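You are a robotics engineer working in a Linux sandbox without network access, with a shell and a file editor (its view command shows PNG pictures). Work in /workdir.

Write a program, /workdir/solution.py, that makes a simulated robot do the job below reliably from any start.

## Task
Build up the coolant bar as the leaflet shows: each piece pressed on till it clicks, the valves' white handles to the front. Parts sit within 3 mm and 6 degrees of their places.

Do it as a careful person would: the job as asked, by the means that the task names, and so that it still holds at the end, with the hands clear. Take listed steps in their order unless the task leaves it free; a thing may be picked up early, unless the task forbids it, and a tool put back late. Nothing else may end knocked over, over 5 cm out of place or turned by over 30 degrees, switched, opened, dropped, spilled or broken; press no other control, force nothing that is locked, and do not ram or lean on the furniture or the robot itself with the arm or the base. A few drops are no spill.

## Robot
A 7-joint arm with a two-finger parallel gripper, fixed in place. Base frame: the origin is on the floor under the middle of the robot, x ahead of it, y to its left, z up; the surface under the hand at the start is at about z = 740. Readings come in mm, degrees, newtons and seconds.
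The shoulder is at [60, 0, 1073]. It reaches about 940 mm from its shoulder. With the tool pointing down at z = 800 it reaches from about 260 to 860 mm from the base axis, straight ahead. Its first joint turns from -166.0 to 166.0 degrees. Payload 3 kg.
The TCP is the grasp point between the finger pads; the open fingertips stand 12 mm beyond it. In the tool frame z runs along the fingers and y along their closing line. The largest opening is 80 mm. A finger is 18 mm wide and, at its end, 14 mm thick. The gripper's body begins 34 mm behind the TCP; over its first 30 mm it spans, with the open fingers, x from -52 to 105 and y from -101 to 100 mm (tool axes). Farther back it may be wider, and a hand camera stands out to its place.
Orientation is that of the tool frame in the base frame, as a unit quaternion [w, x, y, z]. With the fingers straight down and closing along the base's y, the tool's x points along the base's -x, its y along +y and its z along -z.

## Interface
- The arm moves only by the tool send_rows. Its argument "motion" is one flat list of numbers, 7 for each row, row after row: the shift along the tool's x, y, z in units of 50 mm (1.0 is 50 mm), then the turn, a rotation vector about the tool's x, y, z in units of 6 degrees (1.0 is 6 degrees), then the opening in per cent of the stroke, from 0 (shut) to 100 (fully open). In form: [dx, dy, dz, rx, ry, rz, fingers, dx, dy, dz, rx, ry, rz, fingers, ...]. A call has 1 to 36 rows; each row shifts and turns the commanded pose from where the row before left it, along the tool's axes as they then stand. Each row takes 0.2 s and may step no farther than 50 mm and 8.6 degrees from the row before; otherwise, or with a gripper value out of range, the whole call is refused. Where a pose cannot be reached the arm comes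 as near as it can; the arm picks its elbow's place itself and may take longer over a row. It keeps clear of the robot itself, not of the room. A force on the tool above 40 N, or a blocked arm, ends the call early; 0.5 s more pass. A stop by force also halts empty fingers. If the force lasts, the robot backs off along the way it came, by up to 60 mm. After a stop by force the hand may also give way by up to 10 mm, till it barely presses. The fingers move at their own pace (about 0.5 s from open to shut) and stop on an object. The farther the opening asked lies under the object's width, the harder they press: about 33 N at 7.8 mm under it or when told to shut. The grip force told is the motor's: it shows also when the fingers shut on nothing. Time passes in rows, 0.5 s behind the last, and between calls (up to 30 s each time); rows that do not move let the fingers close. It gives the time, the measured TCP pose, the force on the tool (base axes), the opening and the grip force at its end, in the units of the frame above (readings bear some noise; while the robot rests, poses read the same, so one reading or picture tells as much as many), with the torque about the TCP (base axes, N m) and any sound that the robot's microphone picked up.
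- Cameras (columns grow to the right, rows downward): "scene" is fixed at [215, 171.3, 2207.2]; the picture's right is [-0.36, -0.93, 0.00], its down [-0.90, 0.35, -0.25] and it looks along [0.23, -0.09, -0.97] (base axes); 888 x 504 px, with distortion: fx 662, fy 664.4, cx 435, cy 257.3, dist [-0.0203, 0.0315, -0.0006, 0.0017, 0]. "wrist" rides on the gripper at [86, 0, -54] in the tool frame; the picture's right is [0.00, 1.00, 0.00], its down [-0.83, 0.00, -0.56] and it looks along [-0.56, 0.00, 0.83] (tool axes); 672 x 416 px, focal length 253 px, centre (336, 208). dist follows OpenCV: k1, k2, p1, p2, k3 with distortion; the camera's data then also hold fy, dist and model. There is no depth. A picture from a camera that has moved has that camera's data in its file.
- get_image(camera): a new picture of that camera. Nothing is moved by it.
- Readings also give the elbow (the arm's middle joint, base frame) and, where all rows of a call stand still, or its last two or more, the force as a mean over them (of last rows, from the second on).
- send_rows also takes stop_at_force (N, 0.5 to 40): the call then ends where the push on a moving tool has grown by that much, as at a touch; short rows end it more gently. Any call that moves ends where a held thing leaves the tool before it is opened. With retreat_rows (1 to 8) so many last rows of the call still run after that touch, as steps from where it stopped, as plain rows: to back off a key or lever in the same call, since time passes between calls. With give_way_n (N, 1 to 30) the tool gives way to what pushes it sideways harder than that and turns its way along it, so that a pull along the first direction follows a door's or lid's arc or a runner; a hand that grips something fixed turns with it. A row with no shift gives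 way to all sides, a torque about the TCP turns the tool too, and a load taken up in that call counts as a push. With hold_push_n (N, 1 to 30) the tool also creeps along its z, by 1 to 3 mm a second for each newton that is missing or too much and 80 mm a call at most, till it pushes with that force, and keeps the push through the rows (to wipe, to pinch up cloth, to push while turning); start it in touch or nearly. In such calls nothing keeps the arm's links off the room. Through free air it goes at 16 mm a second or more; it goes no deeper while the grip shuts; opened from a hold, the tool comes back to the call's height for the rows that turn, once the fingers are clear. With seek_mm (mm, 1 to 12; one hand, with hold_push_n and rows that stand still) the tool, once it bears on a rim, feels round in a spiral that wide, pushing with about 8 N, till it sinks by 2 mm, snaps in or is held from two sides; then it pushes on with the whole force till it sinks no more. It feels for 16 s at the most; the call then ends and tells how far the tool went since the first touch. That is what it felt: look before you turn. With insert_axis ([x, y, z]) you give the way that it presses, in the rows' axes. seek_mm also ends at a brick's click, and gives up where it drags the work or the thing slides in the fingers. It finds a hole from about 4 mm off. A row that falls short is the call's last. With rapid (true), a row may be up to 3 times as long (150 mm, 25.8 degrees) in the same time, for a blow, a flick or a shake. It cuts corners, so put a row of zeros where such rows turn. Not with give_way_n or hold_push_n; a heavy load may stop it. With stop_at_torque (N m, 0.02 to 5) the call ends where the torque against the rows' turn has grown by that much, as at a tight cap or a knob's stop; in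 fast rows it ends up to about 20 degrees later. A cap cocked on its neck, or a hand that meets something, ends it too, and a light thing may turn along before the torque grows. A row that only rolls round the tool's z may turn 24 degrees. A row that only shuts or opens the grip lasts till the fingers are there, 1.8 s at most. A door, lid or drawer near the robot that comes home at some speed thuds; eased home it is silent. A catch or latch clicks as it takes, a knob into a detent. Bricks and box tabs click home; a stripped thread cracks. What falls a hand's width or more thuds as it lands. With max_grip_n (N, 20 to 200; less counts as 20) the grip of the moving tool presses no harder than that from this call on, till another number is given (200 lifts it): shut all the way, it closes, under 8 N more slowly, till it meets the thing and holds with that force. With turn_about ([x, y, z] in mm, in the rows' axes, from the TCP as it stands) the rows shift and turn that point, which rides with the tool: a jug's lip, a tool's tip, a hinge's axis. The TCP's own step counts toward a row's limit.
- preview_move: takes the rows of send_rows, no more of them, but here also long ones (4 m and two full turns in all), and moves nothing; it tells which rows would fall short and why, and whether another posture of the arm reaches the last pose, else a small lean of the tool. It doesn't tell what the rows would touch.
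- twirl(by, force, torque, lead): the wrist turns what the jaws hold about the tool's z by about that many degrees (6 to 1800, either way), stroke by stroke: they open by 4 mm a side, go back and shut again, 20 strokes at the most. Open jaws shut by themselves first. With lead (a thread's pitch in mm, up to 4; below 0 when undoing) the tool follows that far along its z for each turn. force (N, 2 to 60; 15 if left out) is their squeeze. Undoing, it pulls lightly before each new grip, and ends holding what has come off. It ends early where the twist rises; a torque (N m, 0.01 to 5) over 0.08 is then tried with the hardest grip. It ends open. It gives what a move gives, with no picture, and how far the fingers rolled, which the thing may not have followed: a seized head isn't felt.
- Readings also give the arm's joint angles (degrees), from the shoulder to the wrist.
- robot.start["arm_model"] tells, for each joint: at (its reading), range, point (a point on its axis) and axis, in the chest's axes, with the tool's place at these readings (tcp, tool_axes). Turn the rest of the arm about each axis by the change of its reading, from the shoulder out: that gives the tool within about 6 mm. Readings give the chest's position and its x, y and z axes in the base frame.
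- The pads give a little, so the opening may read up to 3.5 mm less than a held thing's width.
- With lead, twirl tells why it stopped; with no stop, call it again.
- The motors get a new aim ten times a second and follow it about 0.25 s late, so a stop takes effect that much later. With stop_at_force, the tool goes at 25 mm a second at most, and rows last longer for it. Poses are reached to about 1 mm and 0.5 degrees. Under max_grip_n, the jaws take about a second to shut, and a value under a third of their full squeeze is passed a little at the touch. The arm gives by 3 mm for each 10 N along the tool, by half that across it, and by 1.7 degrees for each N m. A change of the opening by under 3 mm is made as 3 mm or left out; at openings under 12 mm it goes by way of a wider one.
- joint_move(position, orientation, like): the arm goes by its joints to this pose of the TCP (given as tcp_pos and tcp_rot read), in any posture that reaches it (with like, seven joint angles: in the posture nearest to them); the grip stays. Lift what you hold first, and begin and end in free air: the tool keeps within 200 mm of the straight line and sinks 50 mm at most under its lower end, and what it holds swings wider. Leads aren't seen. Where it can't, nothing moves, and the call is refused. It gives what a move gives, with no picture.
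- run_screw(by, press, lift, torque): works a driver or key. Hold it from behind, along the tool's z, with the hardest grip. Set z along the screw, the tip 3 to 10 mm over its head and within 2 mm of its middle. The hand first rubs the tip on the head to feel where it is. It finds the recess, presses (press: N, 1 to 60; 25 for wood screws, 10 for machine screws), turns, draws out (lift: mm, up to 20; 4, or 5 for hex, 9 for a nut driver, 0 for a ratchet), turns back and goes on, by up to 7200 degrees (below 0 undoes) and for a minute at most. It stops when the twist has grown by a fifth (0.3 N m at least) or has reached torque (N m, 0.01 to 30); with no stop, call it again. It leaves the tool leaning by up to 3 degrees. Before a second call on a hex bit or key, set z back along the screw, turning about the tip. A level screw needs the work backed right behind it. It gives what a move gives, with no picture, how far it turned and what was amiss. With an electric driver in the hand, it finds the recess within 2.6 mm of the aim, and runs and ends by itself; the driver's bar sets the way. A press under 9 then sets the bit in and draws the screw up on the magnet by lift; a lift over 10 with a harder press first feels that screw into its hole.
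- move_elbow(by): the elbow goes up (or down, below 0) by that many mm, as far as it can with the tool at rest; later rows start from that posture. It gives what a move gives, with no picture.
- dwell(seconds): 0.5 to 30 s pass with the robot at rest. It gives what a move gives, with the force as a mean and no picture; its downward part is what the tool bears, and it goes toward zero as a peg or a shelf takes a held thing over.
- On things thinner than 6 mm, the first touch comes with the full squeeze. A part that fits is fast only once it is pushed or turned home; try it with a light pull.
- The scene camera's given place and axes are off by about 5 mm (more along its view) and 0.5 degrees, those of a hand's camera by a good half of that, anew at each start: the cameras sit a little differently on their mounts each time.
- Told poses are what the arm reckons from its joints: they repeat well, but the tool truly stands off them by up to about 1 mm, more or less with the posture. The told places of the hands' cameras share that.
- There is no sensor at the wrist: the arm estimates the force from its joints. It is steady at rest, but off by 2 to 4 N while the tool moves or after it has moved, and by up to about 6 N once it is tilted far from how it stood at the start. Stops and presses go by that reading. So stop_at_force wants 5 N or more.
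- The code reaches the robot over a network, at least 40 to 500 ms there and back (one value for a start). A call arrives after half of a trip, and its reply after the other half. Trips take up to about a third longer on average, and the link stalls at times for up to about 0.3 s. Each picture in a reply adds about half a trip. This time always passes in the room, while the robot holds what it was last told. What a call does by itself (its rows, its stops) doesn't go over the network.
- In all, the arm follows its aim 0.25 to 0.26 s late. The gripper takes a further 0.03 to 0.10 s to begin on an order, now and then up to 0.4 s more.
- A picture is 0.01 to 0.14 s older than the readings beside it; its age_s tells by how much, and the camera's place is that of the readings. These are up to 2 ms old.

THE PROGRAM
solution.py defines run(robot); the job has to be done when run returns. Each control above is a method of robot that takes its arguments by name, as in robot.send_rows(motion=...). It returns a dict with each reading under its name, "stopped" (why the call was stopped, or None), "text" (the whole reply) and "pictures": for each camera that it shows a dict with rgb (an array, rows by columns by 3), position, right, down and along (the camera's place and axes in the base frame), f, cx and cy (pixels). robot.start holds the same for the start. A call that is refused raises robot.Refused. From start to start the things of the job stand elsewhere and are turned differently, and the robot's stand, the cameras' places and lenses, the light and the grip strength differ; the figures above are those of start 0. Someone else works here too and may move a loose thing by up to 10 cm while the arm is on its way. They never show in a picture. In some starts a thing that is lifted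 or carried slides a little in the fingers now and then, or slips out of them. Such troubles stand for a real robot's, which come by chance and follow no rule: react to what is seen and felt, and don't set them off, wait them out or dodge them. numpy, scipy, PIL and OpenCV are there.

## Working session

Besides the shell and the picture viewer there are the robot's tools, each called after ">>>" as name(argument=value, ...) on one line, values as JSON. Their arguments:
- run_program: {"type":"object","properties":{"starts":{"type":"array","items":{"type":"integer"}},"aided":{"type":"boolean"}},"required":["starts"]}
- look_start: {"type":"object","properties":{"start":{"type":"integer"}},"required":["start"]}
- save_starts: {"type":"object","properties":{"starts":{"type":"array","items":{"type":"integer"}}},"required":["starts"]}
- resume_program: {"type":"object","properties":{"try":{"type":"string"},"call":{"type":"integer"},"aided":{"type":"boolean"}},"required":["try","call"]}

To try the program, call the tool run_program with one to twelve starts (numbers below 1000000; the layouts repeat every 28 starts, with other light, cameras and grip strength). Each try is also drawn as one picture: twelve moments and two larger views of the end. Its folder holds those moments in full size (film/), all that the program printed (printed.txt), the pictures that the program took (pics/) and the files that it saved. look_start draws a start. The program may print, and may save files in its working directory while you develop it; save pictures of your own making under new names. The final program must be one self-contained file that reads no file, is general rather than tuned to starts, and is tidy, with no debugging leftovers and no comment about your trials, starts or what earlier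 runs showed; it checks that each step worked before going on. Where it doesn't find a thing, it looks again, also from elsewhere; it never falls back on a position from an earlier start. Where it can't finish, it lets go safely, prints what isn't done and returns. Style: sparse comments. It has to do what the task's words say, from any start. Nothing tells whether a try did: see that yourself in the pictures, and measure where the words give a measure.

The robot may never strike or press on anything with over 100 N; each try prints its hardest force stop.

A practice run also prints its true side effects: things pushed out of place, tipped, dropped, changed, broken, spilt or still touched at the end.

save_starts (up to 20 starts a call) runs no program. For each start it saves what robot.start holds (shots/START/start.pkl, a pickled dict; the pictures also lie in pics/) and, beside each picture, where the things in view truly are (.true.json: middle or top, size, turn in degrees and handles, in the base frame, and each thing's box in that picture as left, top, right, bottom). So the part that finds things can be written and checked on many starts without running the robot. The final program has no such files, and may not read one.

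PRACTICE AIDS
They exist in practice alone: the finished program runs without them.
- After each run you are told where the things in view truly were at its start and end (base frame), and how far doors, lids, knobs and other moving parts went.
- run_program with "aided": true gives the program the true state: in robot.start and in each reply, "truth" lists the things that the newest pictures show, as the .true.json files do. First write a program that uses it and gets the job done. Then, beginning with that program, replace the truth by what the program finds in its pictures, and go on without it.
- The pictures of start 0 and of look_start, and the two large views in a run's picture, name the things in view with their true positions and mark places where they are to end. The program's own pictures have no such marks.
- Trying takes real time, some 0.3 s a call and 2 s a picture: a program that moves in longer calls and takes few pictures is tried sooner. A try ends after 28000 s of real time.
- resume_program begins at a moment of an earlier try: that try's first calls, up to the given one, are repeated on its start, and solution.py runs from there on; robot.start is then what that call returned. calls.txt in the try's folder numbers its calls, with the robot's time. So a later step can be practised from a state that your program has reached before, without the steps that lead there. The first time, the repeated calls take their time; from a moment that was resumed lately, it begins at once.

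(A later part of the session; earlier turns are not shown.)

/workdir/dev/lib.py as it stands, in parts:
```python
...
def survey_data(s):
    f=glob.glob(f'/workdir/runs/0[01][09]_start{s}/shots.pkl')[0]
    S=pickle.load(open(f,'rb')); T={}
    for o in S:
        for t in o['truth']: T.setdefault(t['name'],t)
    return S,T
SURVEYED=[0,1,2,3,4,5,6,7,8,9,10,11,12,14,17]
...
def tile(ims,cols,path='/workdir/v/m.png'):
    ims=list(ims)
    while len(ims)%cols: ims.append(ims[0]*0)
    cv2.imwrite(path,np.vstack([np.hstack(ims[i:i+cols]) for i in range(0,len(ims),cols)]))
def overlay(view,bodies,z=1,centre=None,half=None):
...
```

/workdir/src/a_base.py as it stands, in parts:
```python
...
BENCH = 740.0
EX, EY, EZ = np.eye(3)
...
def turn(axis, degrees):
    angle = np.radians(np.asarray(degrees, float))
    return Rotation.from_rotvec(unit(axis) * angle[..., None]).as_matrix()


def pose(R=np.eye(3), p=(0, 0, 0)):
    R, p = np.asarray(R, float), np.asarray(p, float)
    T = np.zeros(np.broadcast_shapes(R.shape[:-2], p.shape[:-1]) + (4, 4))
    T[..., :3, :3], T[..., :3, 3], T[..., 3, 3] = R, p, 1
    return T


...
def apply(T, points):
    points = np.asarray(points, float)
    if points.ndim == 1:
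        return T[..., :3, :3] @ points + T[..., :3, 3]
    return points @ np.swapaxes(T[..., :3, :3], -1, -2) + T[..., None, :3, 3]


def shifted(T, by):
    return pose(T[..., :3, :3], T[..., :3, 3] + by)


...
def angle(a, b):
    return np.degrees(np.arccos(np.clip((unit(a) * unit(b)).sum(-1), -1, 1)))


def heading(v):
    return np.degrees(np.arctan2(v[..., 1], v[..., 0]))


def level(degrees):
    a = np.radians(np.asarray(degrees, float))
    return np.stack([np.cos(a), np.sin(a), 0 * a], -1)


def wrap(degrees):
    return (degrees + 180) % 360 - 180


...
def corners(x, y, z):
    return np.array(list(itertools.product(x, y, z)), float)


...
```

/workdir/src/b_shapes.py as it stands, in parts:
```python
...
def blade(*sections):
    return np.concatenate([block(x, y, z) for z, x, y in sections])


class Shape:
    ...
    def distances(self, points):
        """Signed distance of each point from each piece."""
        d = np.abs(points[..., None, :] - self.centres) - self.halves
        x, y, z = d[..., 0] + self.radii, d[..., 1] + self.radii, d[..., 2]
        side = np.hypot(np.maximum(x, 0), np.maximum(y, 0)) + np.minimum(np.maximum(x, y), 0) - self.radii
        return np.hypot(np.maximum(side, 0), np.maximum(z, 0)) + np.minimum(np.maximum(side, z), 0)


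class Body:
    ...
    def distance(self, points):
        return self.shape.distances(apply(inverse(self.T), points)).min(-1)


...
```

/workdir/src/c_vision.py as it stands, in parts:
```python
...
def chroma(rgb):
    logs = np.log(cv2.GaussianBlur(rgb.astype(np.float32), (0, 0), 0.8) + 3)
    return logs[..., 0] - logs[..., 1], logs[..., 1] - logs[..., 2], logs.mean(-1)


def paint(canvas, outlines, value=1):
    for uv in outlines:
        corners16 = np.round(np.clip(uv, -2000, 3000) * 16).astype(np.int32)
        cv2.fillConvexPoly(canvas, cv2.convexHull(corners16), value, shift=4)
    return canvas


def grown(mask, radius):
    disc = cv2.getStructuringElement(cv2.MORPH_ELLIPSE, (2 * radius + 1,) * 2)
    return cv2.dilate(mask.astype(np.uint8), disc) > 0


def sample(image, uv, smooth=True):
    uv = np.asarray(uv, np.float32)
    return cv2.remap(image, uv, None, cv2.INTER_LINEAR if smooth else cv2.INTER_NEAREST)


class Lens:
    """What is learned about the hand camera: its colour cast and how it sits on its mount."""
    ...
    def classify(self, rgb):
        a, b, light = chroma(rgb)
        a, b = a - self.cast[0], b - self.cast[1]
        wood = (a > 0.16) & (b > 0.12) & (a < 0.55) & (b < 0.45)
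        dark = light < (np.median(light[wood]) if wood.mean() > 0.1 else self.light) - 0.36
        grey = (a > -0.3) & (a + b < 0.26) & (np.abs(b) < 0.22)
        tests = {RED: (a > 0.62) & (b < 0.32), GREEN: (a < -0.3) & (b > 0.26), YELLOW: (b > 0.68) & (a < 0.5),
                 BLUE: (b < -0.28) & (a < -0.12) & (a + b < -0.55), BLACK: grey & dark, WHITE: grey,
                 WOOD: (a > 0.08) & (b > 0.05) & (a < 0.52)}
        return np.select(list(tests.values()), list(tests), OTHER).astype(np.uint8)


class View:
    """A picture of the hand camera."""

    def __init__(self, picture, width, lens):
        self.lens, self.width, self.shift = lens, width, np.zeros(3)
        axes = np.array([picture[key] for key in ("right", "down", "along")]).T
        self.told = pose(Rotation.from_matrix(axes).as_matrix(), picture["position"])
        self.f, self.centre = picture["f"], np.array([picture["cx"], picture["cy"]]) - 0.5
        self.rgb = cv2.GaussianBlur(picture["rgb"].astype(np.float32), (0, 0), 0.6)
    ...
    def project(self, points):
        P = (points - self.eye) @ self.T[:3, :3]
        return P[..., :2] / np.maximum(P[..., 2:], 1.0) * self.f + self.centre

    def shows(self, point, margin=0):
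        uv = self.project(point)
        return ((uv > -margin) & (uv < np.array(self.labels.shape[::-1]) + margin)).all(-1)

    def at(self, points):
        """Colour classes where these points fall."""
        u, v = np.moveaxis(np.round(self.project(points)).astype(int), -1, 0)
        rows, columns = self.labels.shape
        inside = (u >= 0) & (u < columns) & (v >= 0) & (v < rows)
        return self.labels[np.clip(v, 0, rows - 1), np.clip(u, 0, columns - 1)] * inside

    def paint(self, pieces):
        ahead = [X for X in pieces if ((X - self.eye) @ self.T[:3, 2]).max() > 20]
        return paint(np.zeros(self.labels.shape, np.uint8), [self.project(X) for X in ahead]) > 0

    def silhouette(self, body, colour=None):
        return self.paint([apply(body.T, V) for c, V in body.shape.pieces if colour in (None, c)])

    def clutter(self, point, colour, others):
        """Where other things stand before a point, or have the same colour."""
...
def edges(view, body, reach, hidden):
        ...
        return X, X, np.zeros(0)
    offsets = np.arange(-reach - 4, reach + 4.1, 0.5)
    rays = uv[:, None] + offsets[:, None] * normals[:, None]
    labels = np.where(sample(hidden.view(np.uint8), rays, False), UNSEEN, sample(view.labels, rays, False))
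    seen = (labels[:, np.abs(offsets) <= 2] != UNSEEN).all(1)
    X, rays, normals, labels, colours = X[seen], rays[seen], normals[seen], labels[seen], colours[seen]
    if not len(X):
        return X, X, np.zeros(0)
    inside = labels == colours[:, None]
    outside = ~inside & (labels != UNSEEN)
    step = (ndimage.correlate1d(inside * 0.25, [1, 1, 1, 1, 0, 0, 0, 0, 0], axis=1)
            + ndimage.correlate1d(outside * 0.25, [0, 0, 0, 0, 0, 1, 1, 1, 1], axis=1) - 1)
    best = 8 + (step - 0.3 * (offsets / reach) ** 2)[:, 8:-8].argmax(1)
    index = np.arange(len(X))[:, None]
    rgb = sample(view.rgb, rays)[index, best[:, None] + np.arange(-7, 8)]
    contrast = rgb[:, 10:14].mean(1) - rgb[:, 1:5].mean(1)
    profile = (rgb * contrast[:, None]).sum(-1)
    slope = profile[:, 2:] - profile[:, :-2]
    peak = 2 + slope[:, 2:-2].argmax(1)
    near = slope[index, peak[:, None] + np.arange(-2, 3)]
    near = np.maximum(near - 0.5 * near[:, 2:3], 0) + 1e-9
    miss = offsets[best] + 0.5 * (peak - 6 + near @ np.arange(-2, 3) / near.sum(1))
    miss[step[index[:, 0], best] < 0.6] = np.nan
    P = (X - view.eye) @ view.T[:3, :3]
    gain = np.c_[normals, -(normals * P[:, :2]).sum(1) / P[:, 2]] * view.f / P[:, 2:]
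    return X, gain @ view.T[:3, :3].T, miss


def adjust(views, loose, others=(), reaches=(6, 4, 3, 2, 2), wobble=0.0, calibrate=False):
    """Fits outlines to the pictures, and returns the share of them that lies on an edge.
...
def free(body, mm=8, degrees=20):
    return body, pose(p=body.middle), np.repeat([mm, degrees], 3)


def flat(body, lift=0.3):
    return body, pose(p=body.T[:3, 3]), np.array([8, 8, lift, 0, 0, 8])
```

View /workdir/v/m.png

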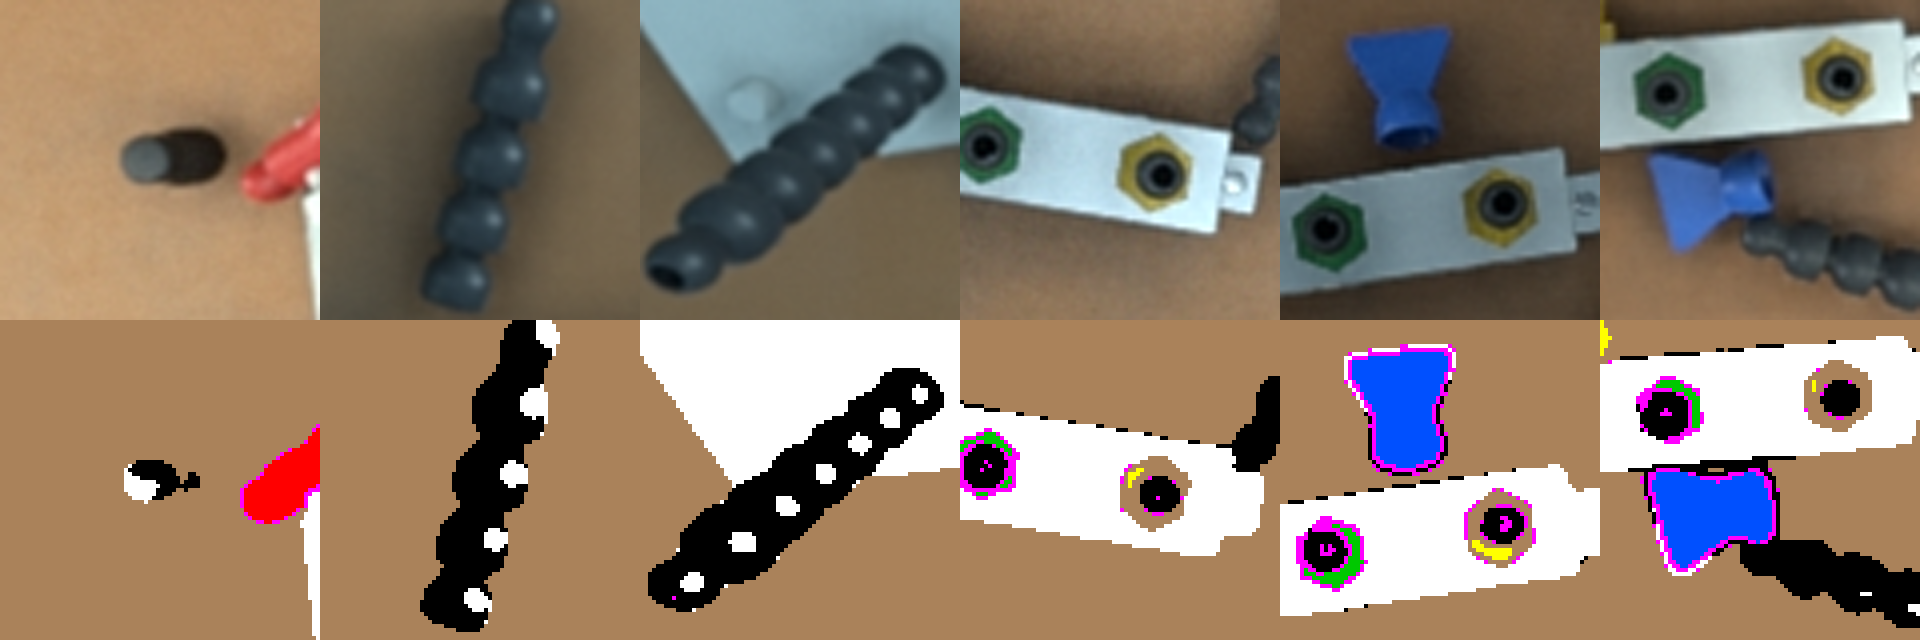

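```bash
cd /workdir; python3 - <<'E'
s=open('src/c_vision.py').read()
a=s.index("        wood = (a > 0.16)"); b=s.index("class View:")
s=s[:a]+'''        wood = (a > 0.16) & (b > 0.12) & (a < 0.55) & (b < 0.45)
        light -= np.median(light[wood]) if wood.mean() > 0.1 else self.light
        grey = (a > -0.3) & (np.abs(b - a) < 0.3) & (a + b < 0.26 + np.clip(-0.35 * (light + 0.5), 0, 0.22))
        black = grey & (light < -0.27)
        glints = ~grown(~grown(black, 3), 3) & grey & (light < 0.15)
        tests = {RED: (a > 0.5) & (a - b > 0.42), GREEN: (a < -0.14) & (b > 0.14) & (b - a > 0.42),
                 YELLOW: (b > 0.4) & (b - a > 0.32), BLUE: (b < -0.28) & (a < -0.12) & (a + b < -0.58),
                 BLACK: black | glints, WHITE: grey, WOOD: (a > 0.08) & (b > 0.05) & (a + b < 0.9)}
        return np.select(list(tests.values()), list(tests), OTHER).astype(np.uint8)


'''+s[b:]
a=s.index("    inside = labels == colours"); b=s.index("    P = (X - view.eye) @ view.T[:3, :3]\n    gain")
s=s[:a]+'''    inside = labels == colours[:, None]
    window = np.r_[np.full(6, 1 / 6), np.zeros(9)]
    likely = np.minimum(ndimage.correlate1d(inside * 1.0, window, axis=1),
                        ndimage.correlate1d((~inside & (labels != UNSEEN)) * 1.0, window[::-1], axis=1))
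    rgb = np.sqrt(sample(view.rgb, rays) + 4)
    slope = np.linalg.norm(np.gradient(rgb, axis=1), axis=-1)
    crest = slope >= ndimage.maximum_filter1d(slope, 3, axis=1)
    score = crest * (likely > 0.3) * np.sqrt(slope * likely) * (1 - 0.4 * (offsets / (reach + 0.5)) ** 2)
    best = 8 + score[:, 8:-8].argmax(1)
    index = np.arange(len(X))
    near = slope[index[:, None], best[:, None] + np.arange(-3, 4)]
    near = np.maximum(near - 0.6 * near[:, 3:4], 0) + 1e-9
    miss = np.where(score[index, best] > 0.25, offsets[best] + 0.5 * near @ np.arange(-3, 4) / near.sum(1), np.nan)
'''+s[b:]
open('src/c_vision.py','w').write(s)
E
cat > src/d_scene.py <<'E'


# ---------------------------------------------------------------- finding things

CELL = 4.0
SUPPORTS = (BENCH, BENCH + 12)
RESTING = {"cap": (0, 90, 180), "valve": (0, 93), "pipe": (0, 90), "jet": (0, 105), "fan": (0, 104),
           "rose": (0, 82, 180)}


def kind(name):
    return name.split()[-1]


def bench_heading(picture):
    """Roughly where the bench lies, from the fixed camera's picture."""
    radius, bearing = np.meshgrid(np.arange(250, 1100, 10.0), np.arange(-150, 150, 1.0))
    spots = level(bearing) * radius[..., None]
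    P = (spots + BENCH * EZ - picture["position"]) @ np.array([picture[k] for k in ("right", "down", "along")]).T
    a, b, _ = chroma(sample(picture["rgb"], P[..., :2] / P[..., 2:] * picture["f"] + (picture["cx"], picture["cy"])))
    wood = ndimage.binary_opening((a > 0.09) & (b > 0.11), iterations=2)
    if wood.sum() < 300:
        return heading(np.asarray(picture["along"]))
    moments = cv2.moments(cv2.convexHull(spots[wood][:, :2].astype(np.float32)))
    return heading(np.array([moments["m10"], moments["m01"]]))


def laid(shape, R, spot, support):
    """Pose of a shape with its middle over a spot and its lowest point on a support."""
    return pose(R, np.r_[spot[:2] - (R @ shape.middle)[:2], support - (shape.points @ R[2]).min()])


def resting(name):
    """Orientations in which a part comes to rest."""
    found = []
    for tilt in RESTING[kind(name)]:
        upright = tilt % 180 == 0
        spins = (0, 180) if kind(name) == "valve" and not upright else (0,)
        yaws = np.arange(0, 360, 15) if not upright else (0, 60, 120) if name == "fan" else (0,)
        lie = turn(EX if name == "fan" else EY, tilt)
        found += [turn(EZ, yaw) @ lie @ turn(EZ, spin) for spin in spins for yaw in yaws]
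    return np.array(found)


def probes(shape):
    """Points that fill a shape, and points just outside its sides and ends."""
    steps = np.arange(-26, 27, 2.5)
    grid = corners(steps, steps, np.arange(-6, shape.length + 7, 2.5))
    d = shape.distances(grid)[:, [colour == shape.colour for colour, _ in shape.pieces]].min(1)
    pick = np.random.default_rng(0).permutation
    return pick(grid[d < -1.5])[:90], pick(grid[(d > 4) & (d < 7)])[:70]


PROBES = {name: probes(shape) for name, shape in PARTS.items()}


class Scene:
    """What stands on the bench."""

    def __init__(self, bearing):
        steps = np.arange(-860, 860, CELL)
        self.grid = np.stack(np.meshgrid(steps, steps, [0.0], indexing="ij"), -1)[:, :, 0] + 650 * level(bearing)
        self.things = {}
        self.mounted = set()
        self.bench = np.ones(self.grid.shape[:2], bool)
        self.heaps = []

    def others(self, *names):
        return [body for name, body in self.things.items() if name not in names]

    def cell(self, points):
        index = np.round((points[..., :2] - self.grid[0, 0, :2]) / CELL).astype(int)
        return tuple(np.moveaxis(np.clip(index, 0, len(self.grid) - 1), -1, 0))

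    def plane(self, views, height):
        return np.array([view.at(self.grid + height * EZ) for view in views])

    def footprint(self, bodies, margin):
        canvas = np.zeros(self.bench.shape, np.uint8)
        for body in bodies:
            paint(canvas, [(apply(body.T, V) - self.grid[0, 0])[:, 1::-1] / CELL for _, V in body.shape.pieces])
        return grown(canvas, int(margin / CELL))

    def find_bar(self, views):
        labels = self.plane(views, BENCH + 45)
        seen = np.maximum((labels != UNSEEN).sum(0), 2)
        votes = {c: ndimage.gaussian_filter((labels == c).sum(0) / seen, 2.0) for c in PORTS}
        spots = self.grid[votes[RED] > 0.08]
        yaws = np.arange(0, 360, 1.0)
        places = {c: spots[:, None] + level(yaws) * (x - PORTS[RED]) for c, x in PORTS.items()}
        scores = np.prod([votes[c][self.cell(places[c])] + 0.01 for c in PORTS], 0)
        if scores.size == 0 or scores.max() < 1e-4:
            return False
        i, k = np.unravel_index(scores.argmax(), scores.shape)
        bar = Body(BAR, pose(turn(EZ, yaws[k]), spots[i] - level(yaws[k]) * PORTS[RED] + BENCH * EZ))
        if adjust(views, [flat(bar, 1.0)]) < 0.35:
            return False
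        self.things["bar"] = bar
        return True

    def find_boards(self, views):
        top = self.plane(views, BENCH + 12)
        bare = (top == WOOD).any(0)
        white = (top == WHITE).sum(0) / np.maximum((top != UNSEEN).sum(0), 1)
        inner = np.where(bare, -1.0, white) * ~self.footprint([self.things["bar"]], 4)
        outer = (self.plane(views, BENCH) == WOOD).any(0) * 1.0
        window = corners(*[np.arange(-36, 37) * CELL] * 2, (0,))
        for name, shape in BOARDS.items():
            self.things.pop(name, None)
            scores = []
            for yaw in range(0, 180, 4):
                d = (np.abs(window @ turn(EZ, yaw))[:, :2] - shape.halves[0, :2]).max(1).reshape(73, 73)
                fill, rim = d < -2, (d > 2) & (d < 14)
                score = cv2.filter2D(inner, -1, fill / fill.sum()) + cv2.filter2D(outer, -1, rim / rim.sum())
                scores.append((score.max(), yaw, score.argmax()))
            score, yaw, index = max(scores)
            if score < 1.2:
                continue
            spot = self.grid.reshape(-1, 3)[index] + BENCH * EZ
            tries = [Body(shape, pose(turn(EZ, yaw + quarter), spot)) for quarter in (0, 90)]
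            shares = [adjust(views, [flat(body)], self.others()) for body in tries]
            self.things[name] = tries[int(np.argmax(shares))]
            inner[self.footprint([self.things[name]], 0)] = -1

    def find_heaps(self, views):
        """Marks the bench top, and on it whatever is neither part nor board: tall things and low ones."""
        labels = self.plane(views, BENCH)
        bare = (labels == WOOD).any(0)
        regions, _ = ndimage.label(ndimage.binary_opening(bare, iterations=2))
        largest = regions == np.bincount(regions[regions > 0]).argmax()
        self.bench = paint(np.zeros(bare.shape, np.uint8), [np.argwhere(largest)[:, ::-1]]) > 0
        covered = ~bare & (labels != UNSEEN).any(0) & ~self.footprint(self.others(), 8)
        pale = ndimage.binary_closing((labels == WHITE).any(0), iterations=4)
        far = np.linalg.norm(self.grid, axis=-1) > 480
        tall = ndimage.binary_opening(covered & pale & far, np.ones((13, 13)))
        tall = ndimage.binary_dilation(tall, iterations=8, mask=covered)
        low = ndimage.binary_opening(covered & self.bench & ~tall, np.ones((2, 2)))
        self.bench &= ~tall
        self.heaps = [(ndimage.distance_transform_edt(~mask) * CELL - CELL, BENCH + height)
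                      for mask, height in ((tall, 275), (low, 22)) if mask.any()]

    def evidence(self, view, colour, point, others):
        """For each pixel: +1 if it shows the colour, -1 if it rules the colour out, else 0."""
        labels = view.labels
        weights = (labels == colour) * 1.0 - np.isin(labels, (WOOD, WHITE))
        weights[grown(view.clutter(point, colour, others), 1) | grown(view.paint(
            [apply(o.T, V) for o in others for c, V in o.shape.pieces if c not in (WHITE, OTHER)]), 1)] = 0
        return weights.astype(np.float32)

    def clusters(self, views, colour, others):
        """Groups of bench cells over which the views agree on a colour."""
        hits = np.zeros(self.bench.shape, bool)
        for height in (752, 764, 778):
            labels = self.plane(views, height)
            yes, no = (labels == colour).sum(0), np.isin(labels, (WOOD, WHITE)).sum(0)
            hits |= (yes >= min(2, len(views))) & ((labels == WOOD).sum(0) <= yes // 3) & (no <= yes)
        fixed = [body for body in others if body.shape is BAR or body.shape.colour == colour]
        hits &= self.bench & ~self.footprint(fixed, 0)
        regions, count = ndimage.label(grown(hits, 2))
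        groups = [self.grid[hits & (regions == i + 1)] for i in range(count)]
        return sorted((spots for spots in groups if 6 <= len(spots) < 1500), key=len, reverse=True)[:8]

    def guesses(self, names, views, spots, weights):
        """For each part, the resting poses that best fill what is seen over a group of cells."""
        low = np.r_[spots.min(0)[:2] - 30, BENCH]
        axes = [np.arange(a, b, 2.5) for a, b in zip(low, np.r_[spots.max(0)[:2] + 30, BENCH + 165])]
        voxels = np.stack(np.meshgrid(*axes, indexing="ij"), -1)
        votes = np.array([sample(w, view.project(voxels).reshape(len(voxels), -1, 2), False)
                          for view, w in zip(views, weights)]).reshape((-1,) + voxels.shape[:3])
        field = np.pad((votes.sum(0) - (votes < 0).sum(0)) / np.maximum((votes != 0).sum(0), 2), 1, constant_values=-2)
        field = np.maximum(field, -1)

        def read(points):
            index = np.clip(np.round((points - low) / 2.5).astype(int) + 1, 0, np.array(field.shape) - 1)
            return field[index[..., 0], index[..., 1], index[..., 2]]

        for name in names:
            shape, (fill, rim) = PARTS[name], PROBES[name]
            poses, scores = [], []
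            for R, support in itertools.product(resting(name), SUPPORTS):
                T = laid(shape, R, np.zeros(2), support)
                good = spots[read(spots + apply(T, shape.middle)) > -0.3]
                if len(good):
                    score = (read(good[:, None] + apply(T, fill)).mean(1)
                             - 0.5 * np.maximum(read(good[:, None] + apply(T, rim)), 0).mean(1))
                    poses.append(shifted(T, good[score.argmax()]))
                    scores.append(score.max())
            kept = []
            for i in np.argsort(scores)[::-1]:
                if len(kept) == 4 or scores[i] < max(-0.05, max(scores) - 0.4):
                    break
                body = Body(shape, poses[i])
                if all(angle(body.T[:3, 2], k.T[:3, 2]) > 35 or np.linalg.norm(body.middle - k.middle) > 15
                       for k in kept):
                    kept.append(body)
                    yield name, Body(shape, poses[i])

    def pixels(self, body, views, weights, colour):
        """The evidence under a body's silhouette, and the pixels that it claims."""
        gain, claimed = np.zeros(2), []
        for i, (view, w) in enumerate(zip(views, weights)):
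            index = np.flatnonzero(view.silhouette(body, colour))
            values = w.ravel()[index]
            gain += (values > 0).sum(), (values < 0).sum()
            claimed.append(index[values > 0] + i * w.size)
        return gain, np.concatenate(claimed)

    def refine(self, name, body, views, others):
        adjust(views, [free(body)], others, (5, 4, 3))
        if kind(name) in ("valve", "fan"):
            spin(body, views)
        return adjust(views, [free(body, 4, 12)], others, (4, 3, 2, 2))

    def find_parts(self, names, views, near=None):
        """Looks for parts of one colour, anywhere or near a point. Those that aren't seen are struck off."""
        colour, others = PARTS[names[0]].colour, self.others(*names)
        options = {name: [(0.0, None, np.zeros(0, int))] for name in names}
        for spots in self.clusters(views, colour, others):
            middle = spots.mean(0) + (BENCH + 15) * EZ
            if near is not None and np.linalg.norm((spots - near)[:, :2], axis=1).min() > 30:
                continue
            weights = [self.evidence(view, colour, middle, others) for view in views]
            for name, body in self.guesses(names, views, spots, weights):
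                share = self.refine(name, body, views, others)
                (yes, no), claimed = self.pixels(body, views, weights, colour)
                sunk = BENCH - apply(body.T, body.shape.points)[:, 2].min()
                if yes > 2 * no and share > 0.35 and -30 < sunk < 5:
                    options[name].append(((yes - no) * (0.5 + share), body, claimed))
        options = [sorted(found, key=lambda o: -o[0])[:10] + found[:1] for found in options.values()]
        total = np.zeros([len(found) for found in options])
        for i, found in enumerate(options):
            total += np.expand_dims([o[0] for o in found], [a for a in range(len(names)) if a != i])
            for k in range(i):
                shared = [[len(np.intersect1d(a[2], b[2], True)) for b in found] for a in options[k]]
                total -= 2.5 * np.expand_dims(shared, [a for a in range(len(names)) if a not in (i, k)])
        for name, found, choice in zip(names, options, np.unravel_index(total.argmax(), total.shape)):
            self.things.pop(name, None)
            if found[choice][1] is not None:
                self.things[name] = found[choice][1]

    def find_all(self, views):
        """Everything but the bar and what is mounted on it. Returns the parts that weren't found."""
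        loose = [name for name in PARTS if name not in self.mounted]
        for name in loose:
            self.things.pop(name, None)
        self.find_boards(views)
        self.find_heaps(views)
        for colour in (RED, GREEN, YELLOW, BLUE, BLACK):
            names = [name for name in loose if PARTS[name].colour == colour]
            if names:
                self.find_parts(names, views)
        for name in loose:
            body = self.things.get(name)
            if body is None:
                self.find_parts([name], views)
            elif min(o.distance(apply(body.T, body.shape.points)).min() for o in self.others(name, *BOARDS)) < 15:
                self.find_parts([name], views, body.middle)
        self.find_heaps(views)
        return [name for name in loose if name not in self.things]


def spin(body, views):
    """Turns a valve or the fan about its axis to where the pictures show its handle or blade."""
    start, shape, scores = body.T, body.shape, []
    turns = pose(turn(EZ, np.arange(0, 360, 10.0)))
    for T in turns:
        body.T, score = start @ T, 0
        for view in views:
            if not view.shows(body.middle):
                continue
            own = view.silhouette(body, shape.colour)
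            if shape.colour != BLUE:
                handle = view.silhouette(body, WHITE)
                facing = (view.eye - body.middle) @ body.T[:3, 1] < 0
                handle, own = (handle, own & ~handle) if facing else (handle & ~own, own)
                seen = view.labels[handle]
                score += 0.3 * (seen == WHITE).sum() - np.isin(seen, (WOOD, shape.colour)).sum()
            seen = view.labels[own]
            score += (seen == shape.colour).sum() - np.isin(seen, (WOOD, WHITE)).sum()
        scores.append(score)
    body.T = start @ turns[np.argmax(scores)]
E
cat > dev/t_find.py <<'E'
exec(open('/workdir/dev/lib.py').read())
TN={'cap':'blanking cap','jet':'jet nozzle','fan':'fan nozzle','rose':'rose nozzle',**{f'{c} pipe':f'{c} jointed pipe' for c in ('long','short','medium')}}
def centre(b):
    P=b.shape.points; return apply(b.T,(P.min(0)+P.max(0))/2)
def compare(sc,T,tol=2.5):
    out=[];E=[]
    for n in list(PARTS)+list(BOARDS):
        t=T.get(TN.get(n,n))
        if n not in sc.things: out.append(f'{n} MISSING'); continue
        if t is None: continue
        b=sc.things[n]; e=centre(b)-t['centre']; tl=angle(b.T[:3,2],EZ)-t['tilt']; E.append(e)
        ye=wrap(heading(b.T[:3,0])-t['yaw']) if 'valve' in n and t['tilt']==0 and 'board' not in n else 0
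        if np.linalg.norm(e)>tol or abs(tl)>5 or abs(ye)>6: out.append(f'{n} {e} t{tl:.0f} y{ye:.0f}')
    return f'mean {np.mean(E,0)} sd {np.std(E,0)} '+'; '.join(out)
if __name__=='__main__':
  for s in map(int,sys.argv[1:]) if sys.argv[1:] else SURVEYED:
    S,T=survey_data(s); t0=time.time()
    lens=Lens(S[1]['pictures']['wrist']['rgb']); mk=lambda:[View(o['pictures']['wrist'],80,lens) for o in S[1:]]
    V=mk(); sc=Scene(bench_heading(S[0]['pictures']['scene']))
    if not sc.find_bar(V): print(s,'no bar'); continue
    sc.find_boards(V); t1=time.time()
    adjust(V,[flat(b,.5) for b in sc.others()],sc.others(),wobble=.4,calibrate=True); V=mk()
    miss=sc.find_all(V); t2=time.time()
    sh=adjust(V,[flat(b,.5) if n not in PARTS else free(b) for n,b in sc.things.items()],sc.others(),(3,2,2),wobble=.4,calibrate=True)
    print(s,f'{t1-t0:.0f}+{t2-t1:.0f}+{time.time()-t2:.0f}s share {sh:.2f} eye',lens.error[:3],np.round(lens.error[3:]*100),compare(sc,T),flush=True)
    pickle.dump(({n:b.T for n,b in sc.things.items()},lens.error,sc.heaps,sc.bench,sc.grid[0,0]),open(f'/workdir/v/sc{s}.pkl','wb'))
    if len(sys.argv)==2:
        m=np.zeros(sc.bench.shape+(3,),np.uint8); m[sc.bench]=(90,130,170)
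        for d,h in sc.heaps: m[d<0]=(255,255,255) if h>900 else (0,0,255)
        m[sc.footprint(sc.others(),0)]=(0,200,0)
        ims=[overlay(v,sc.others(),1.5) for v in V]; ims[0][:430,:430]=m[::-1,::-1]; tile(ims,2)
E
python3 dev/t_find.py 4
```

```text
4 6+46+1s share 0.87 eye [ 0.8 -1.7 -3.1] [-25.  17.   4.] mean [ 59.9 -19.4  -0.5] sd [197.4  64.3   2.8] cap [ 714.5 -232.5    8.5] t92 y0; green valve [-0.7  1.1 -2.2] t2 y0
```

View /workdir/v/m.png

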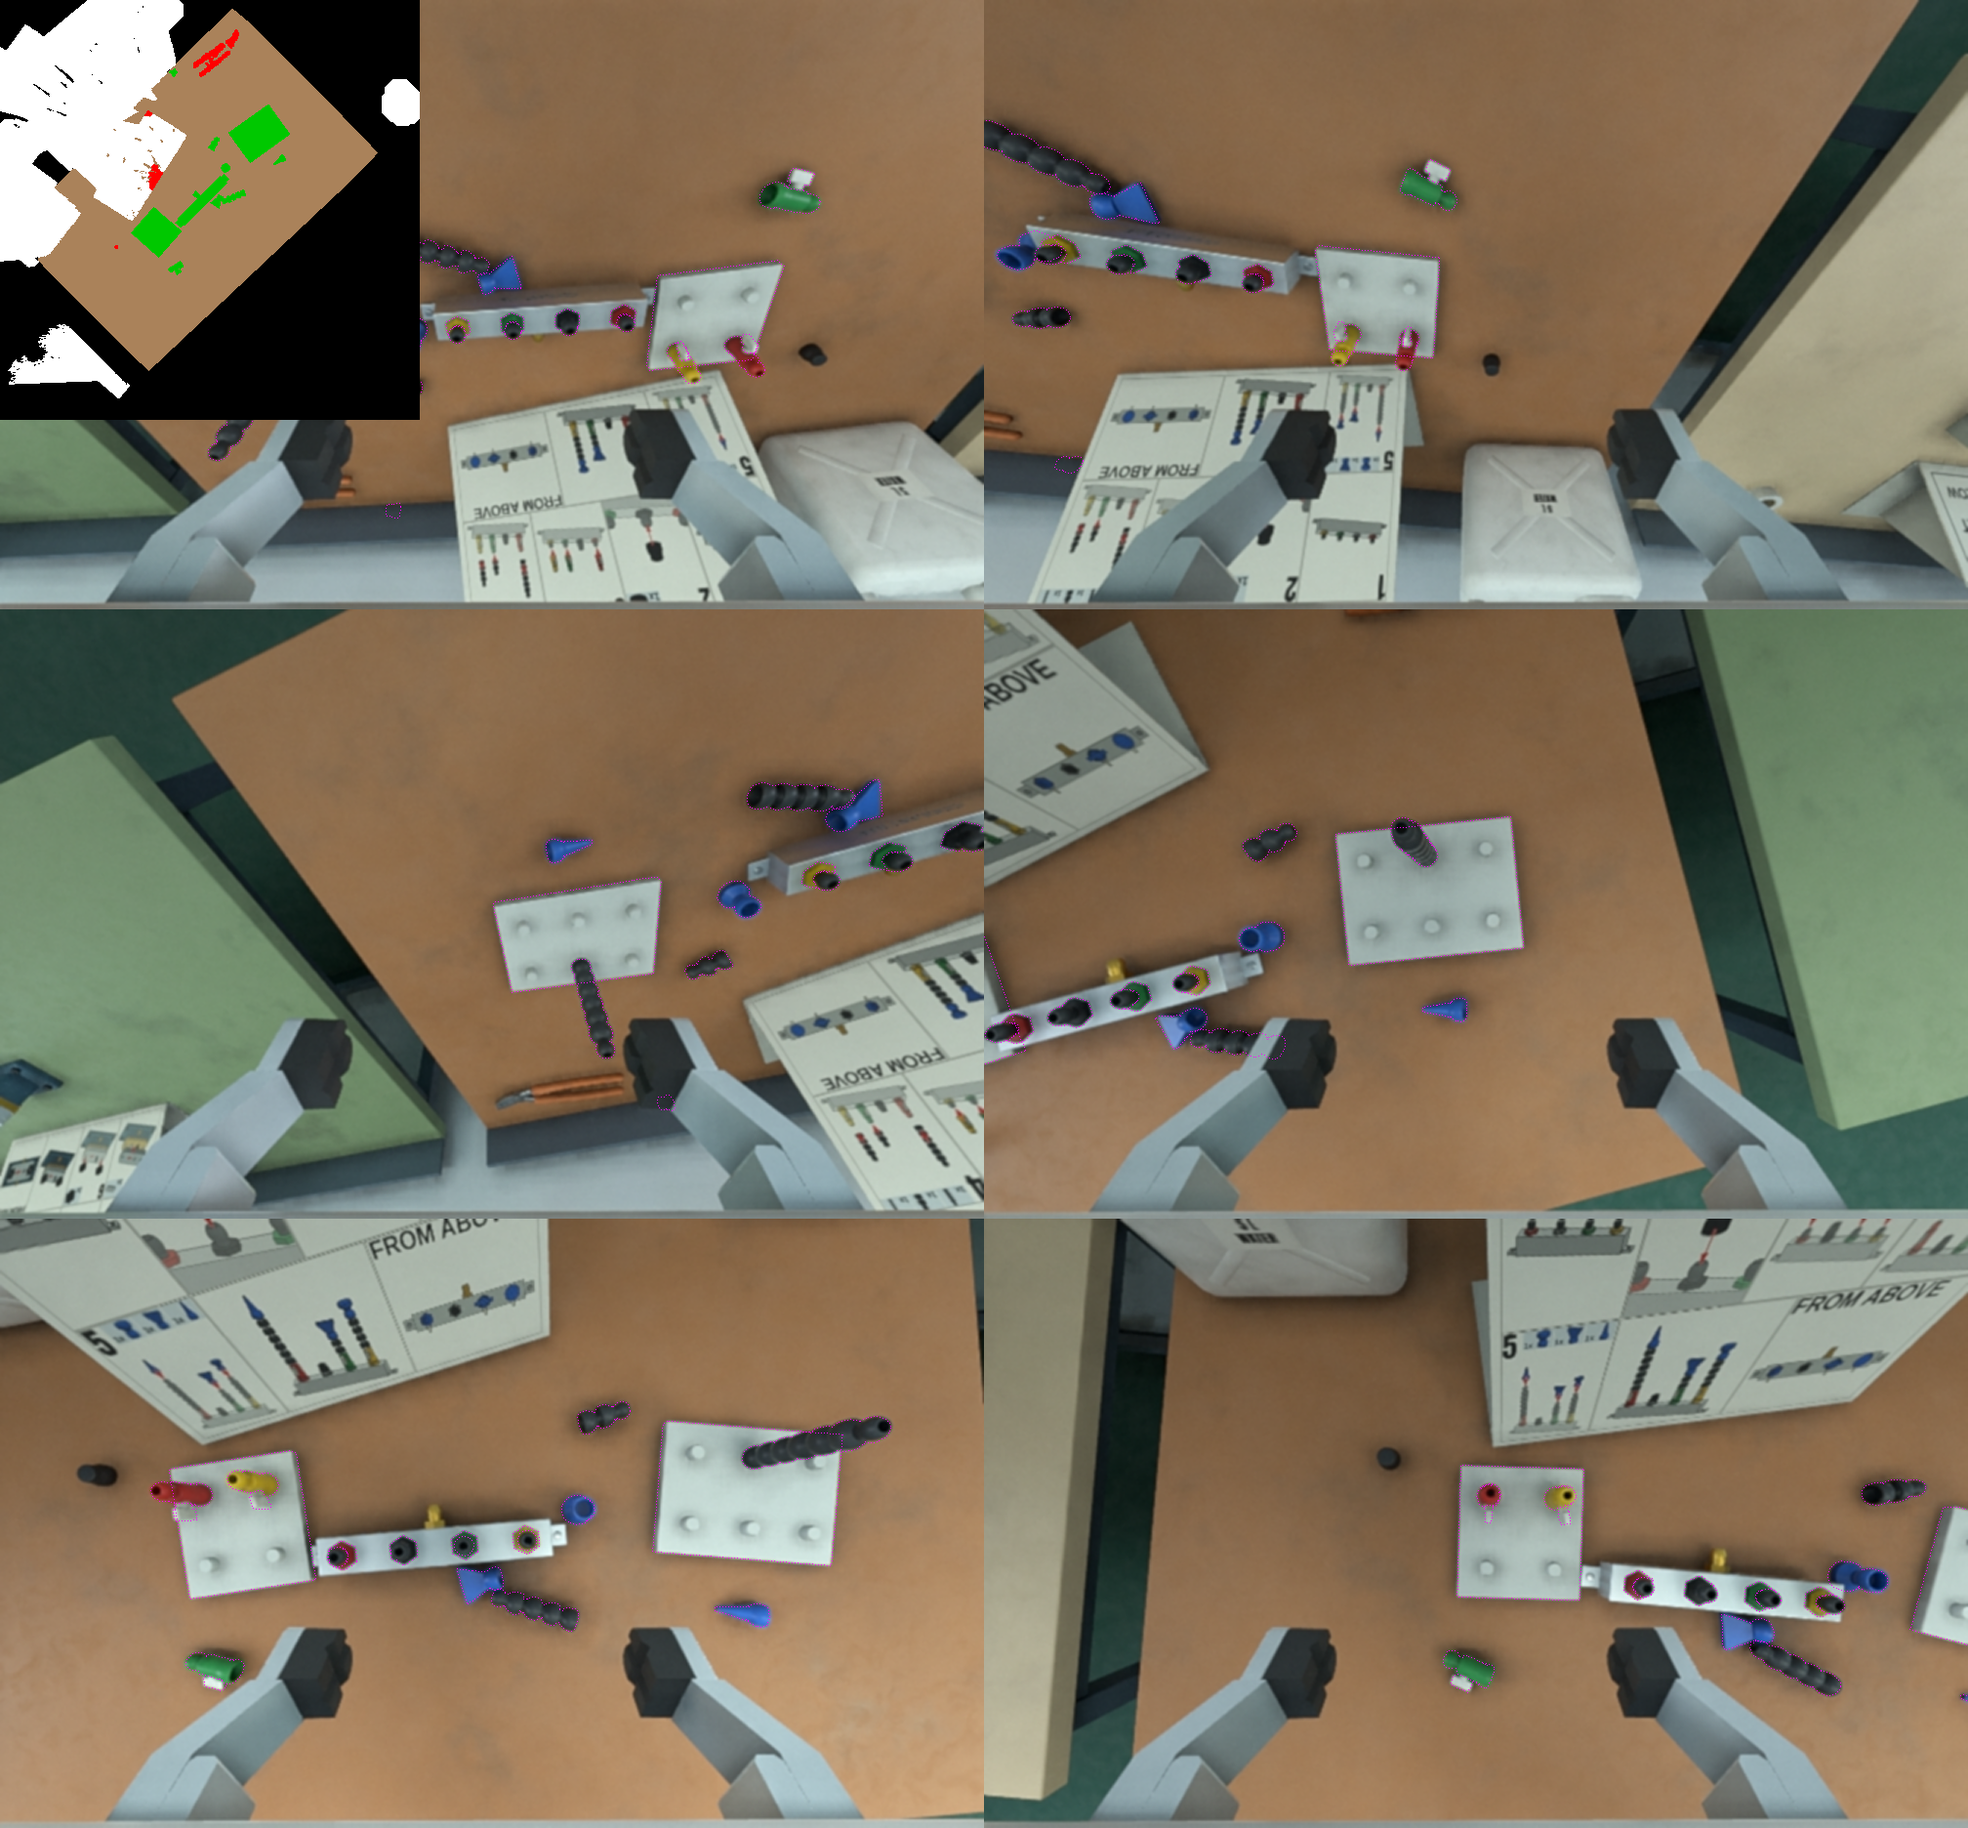

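```bash
cd /workdir; python3 - <<'E'
s=open('src/d_scene.py').read()
s=s.replace('''        bare = (labels == WOOD).any(0)
        regions, _ = ndimage.label(ndimage.binary_opening(bare, iterations=2))
        largest = regions == np.bincount(regions[regions > 0]).argmax()
        self.bench = paint(np.zeros(bare.shape, np.uint8), [np.argwhere(largest)[:, ::-1]]) > 0
''','''        bare = (labels == WOOD).any(0)
        regions, _ = ndimage.label(ndimage.binary_opening(bare, iterations=2))
        largest = regions == np.bincount(regions[regions > 0]).argmax()
        bare &= grown(largest, 4)
        self.bench = ~grown(paint(np.zeros(bare.shape, np.uint8), [np.argwhere(largest)[:, ::-1]]) == 0, 4)
''')
s=s.replace('''        tall = ndimage.binary_dilation(tall, iterations=8, mask=covered)
''','''        tall = ndimage.binary_fill_holes(ndimage.binary_dilation(tall, iterations=8, mask=covered))
''')
s=s.replace("        self.bench &= ~tall\n","        self.bench &= ~tall & (np.linalg.norm(self.grid, axis=-1) < 1080)\n")
s=s.replace("share > 0.35 and -30","share > 0.45 and -30").replace("(yes - no) * (0.5 + share)","(yes - no) * share")
s=s.replace("total -= 2.5 * np","total -= 1.5 * np")
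open('src/d_scene.py','w').write(s)
E
OMP_NUM_THREADS=1 python3 -m cProfile -s tottime dev/t_find.py 4 | head -22 | cut -c1-150
```

```text
4 5+54+1s share 0.87 eye [ 0.8 -1.7 -3.1] [-26.  17.   4.] mean [ 0.4  0.  -1.3] sd [0.6 0.8 0.8] cap MISSING; green valve [-0.7  1.1 -2.2] t2 y0
         9306895 function calls (9290762 primitive calls) in 62.143 seconds

   Ordered by: internal time

   ncalls  tottime  percall  cumtime  percall filename:lineno(function)
     5196    6.440    0.001   17.435    0.003 c_vision.py:110(outline)
    92995    6.421    0.000    6.421    0.000 c_vision.py:76(project)
      360    6.335    0.018    6.335    0.018 {filter2D}
   109557    3.745    0.000    5.085    0.000 _index_tricks_impl.py:344(__getitem__)
     5124    2.768    0.001   24.410    0.005 c_vision.py:139(edges)
   270541    2.766    0.000    2.766    0.000 {method 'reduce' of 'numpy.ufunc' objects}
   116669    2.174    0.000    2.726    0.000 a_base.py:44(apply)
    87181    1.508    0.000    1.508    0.000 {convexHull}
       20    1.413    0.071    4.346    0.217 d_scene.py:263(spin)
    82879    1.280    0.000    1.337    0.000 _methods.py:98(_clip)
     7418    1.191    0.000    2.012    0.000 d_scene.py:174(read)
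     6783    1.090    0.000    6.673    0.001 c_vision.py:91(paint)
      251    0.826    0.003   35.113    0.140 c_vision.py:169(adjust)
      204    0.766    0.004    3.465    0.017 c_vision.py:84(at)
      144    0.762    0.005    5.530    0.038 d_scene.py:164(guesses)
    15067    0.744    0.000    0.744    0.000 {remap}
```

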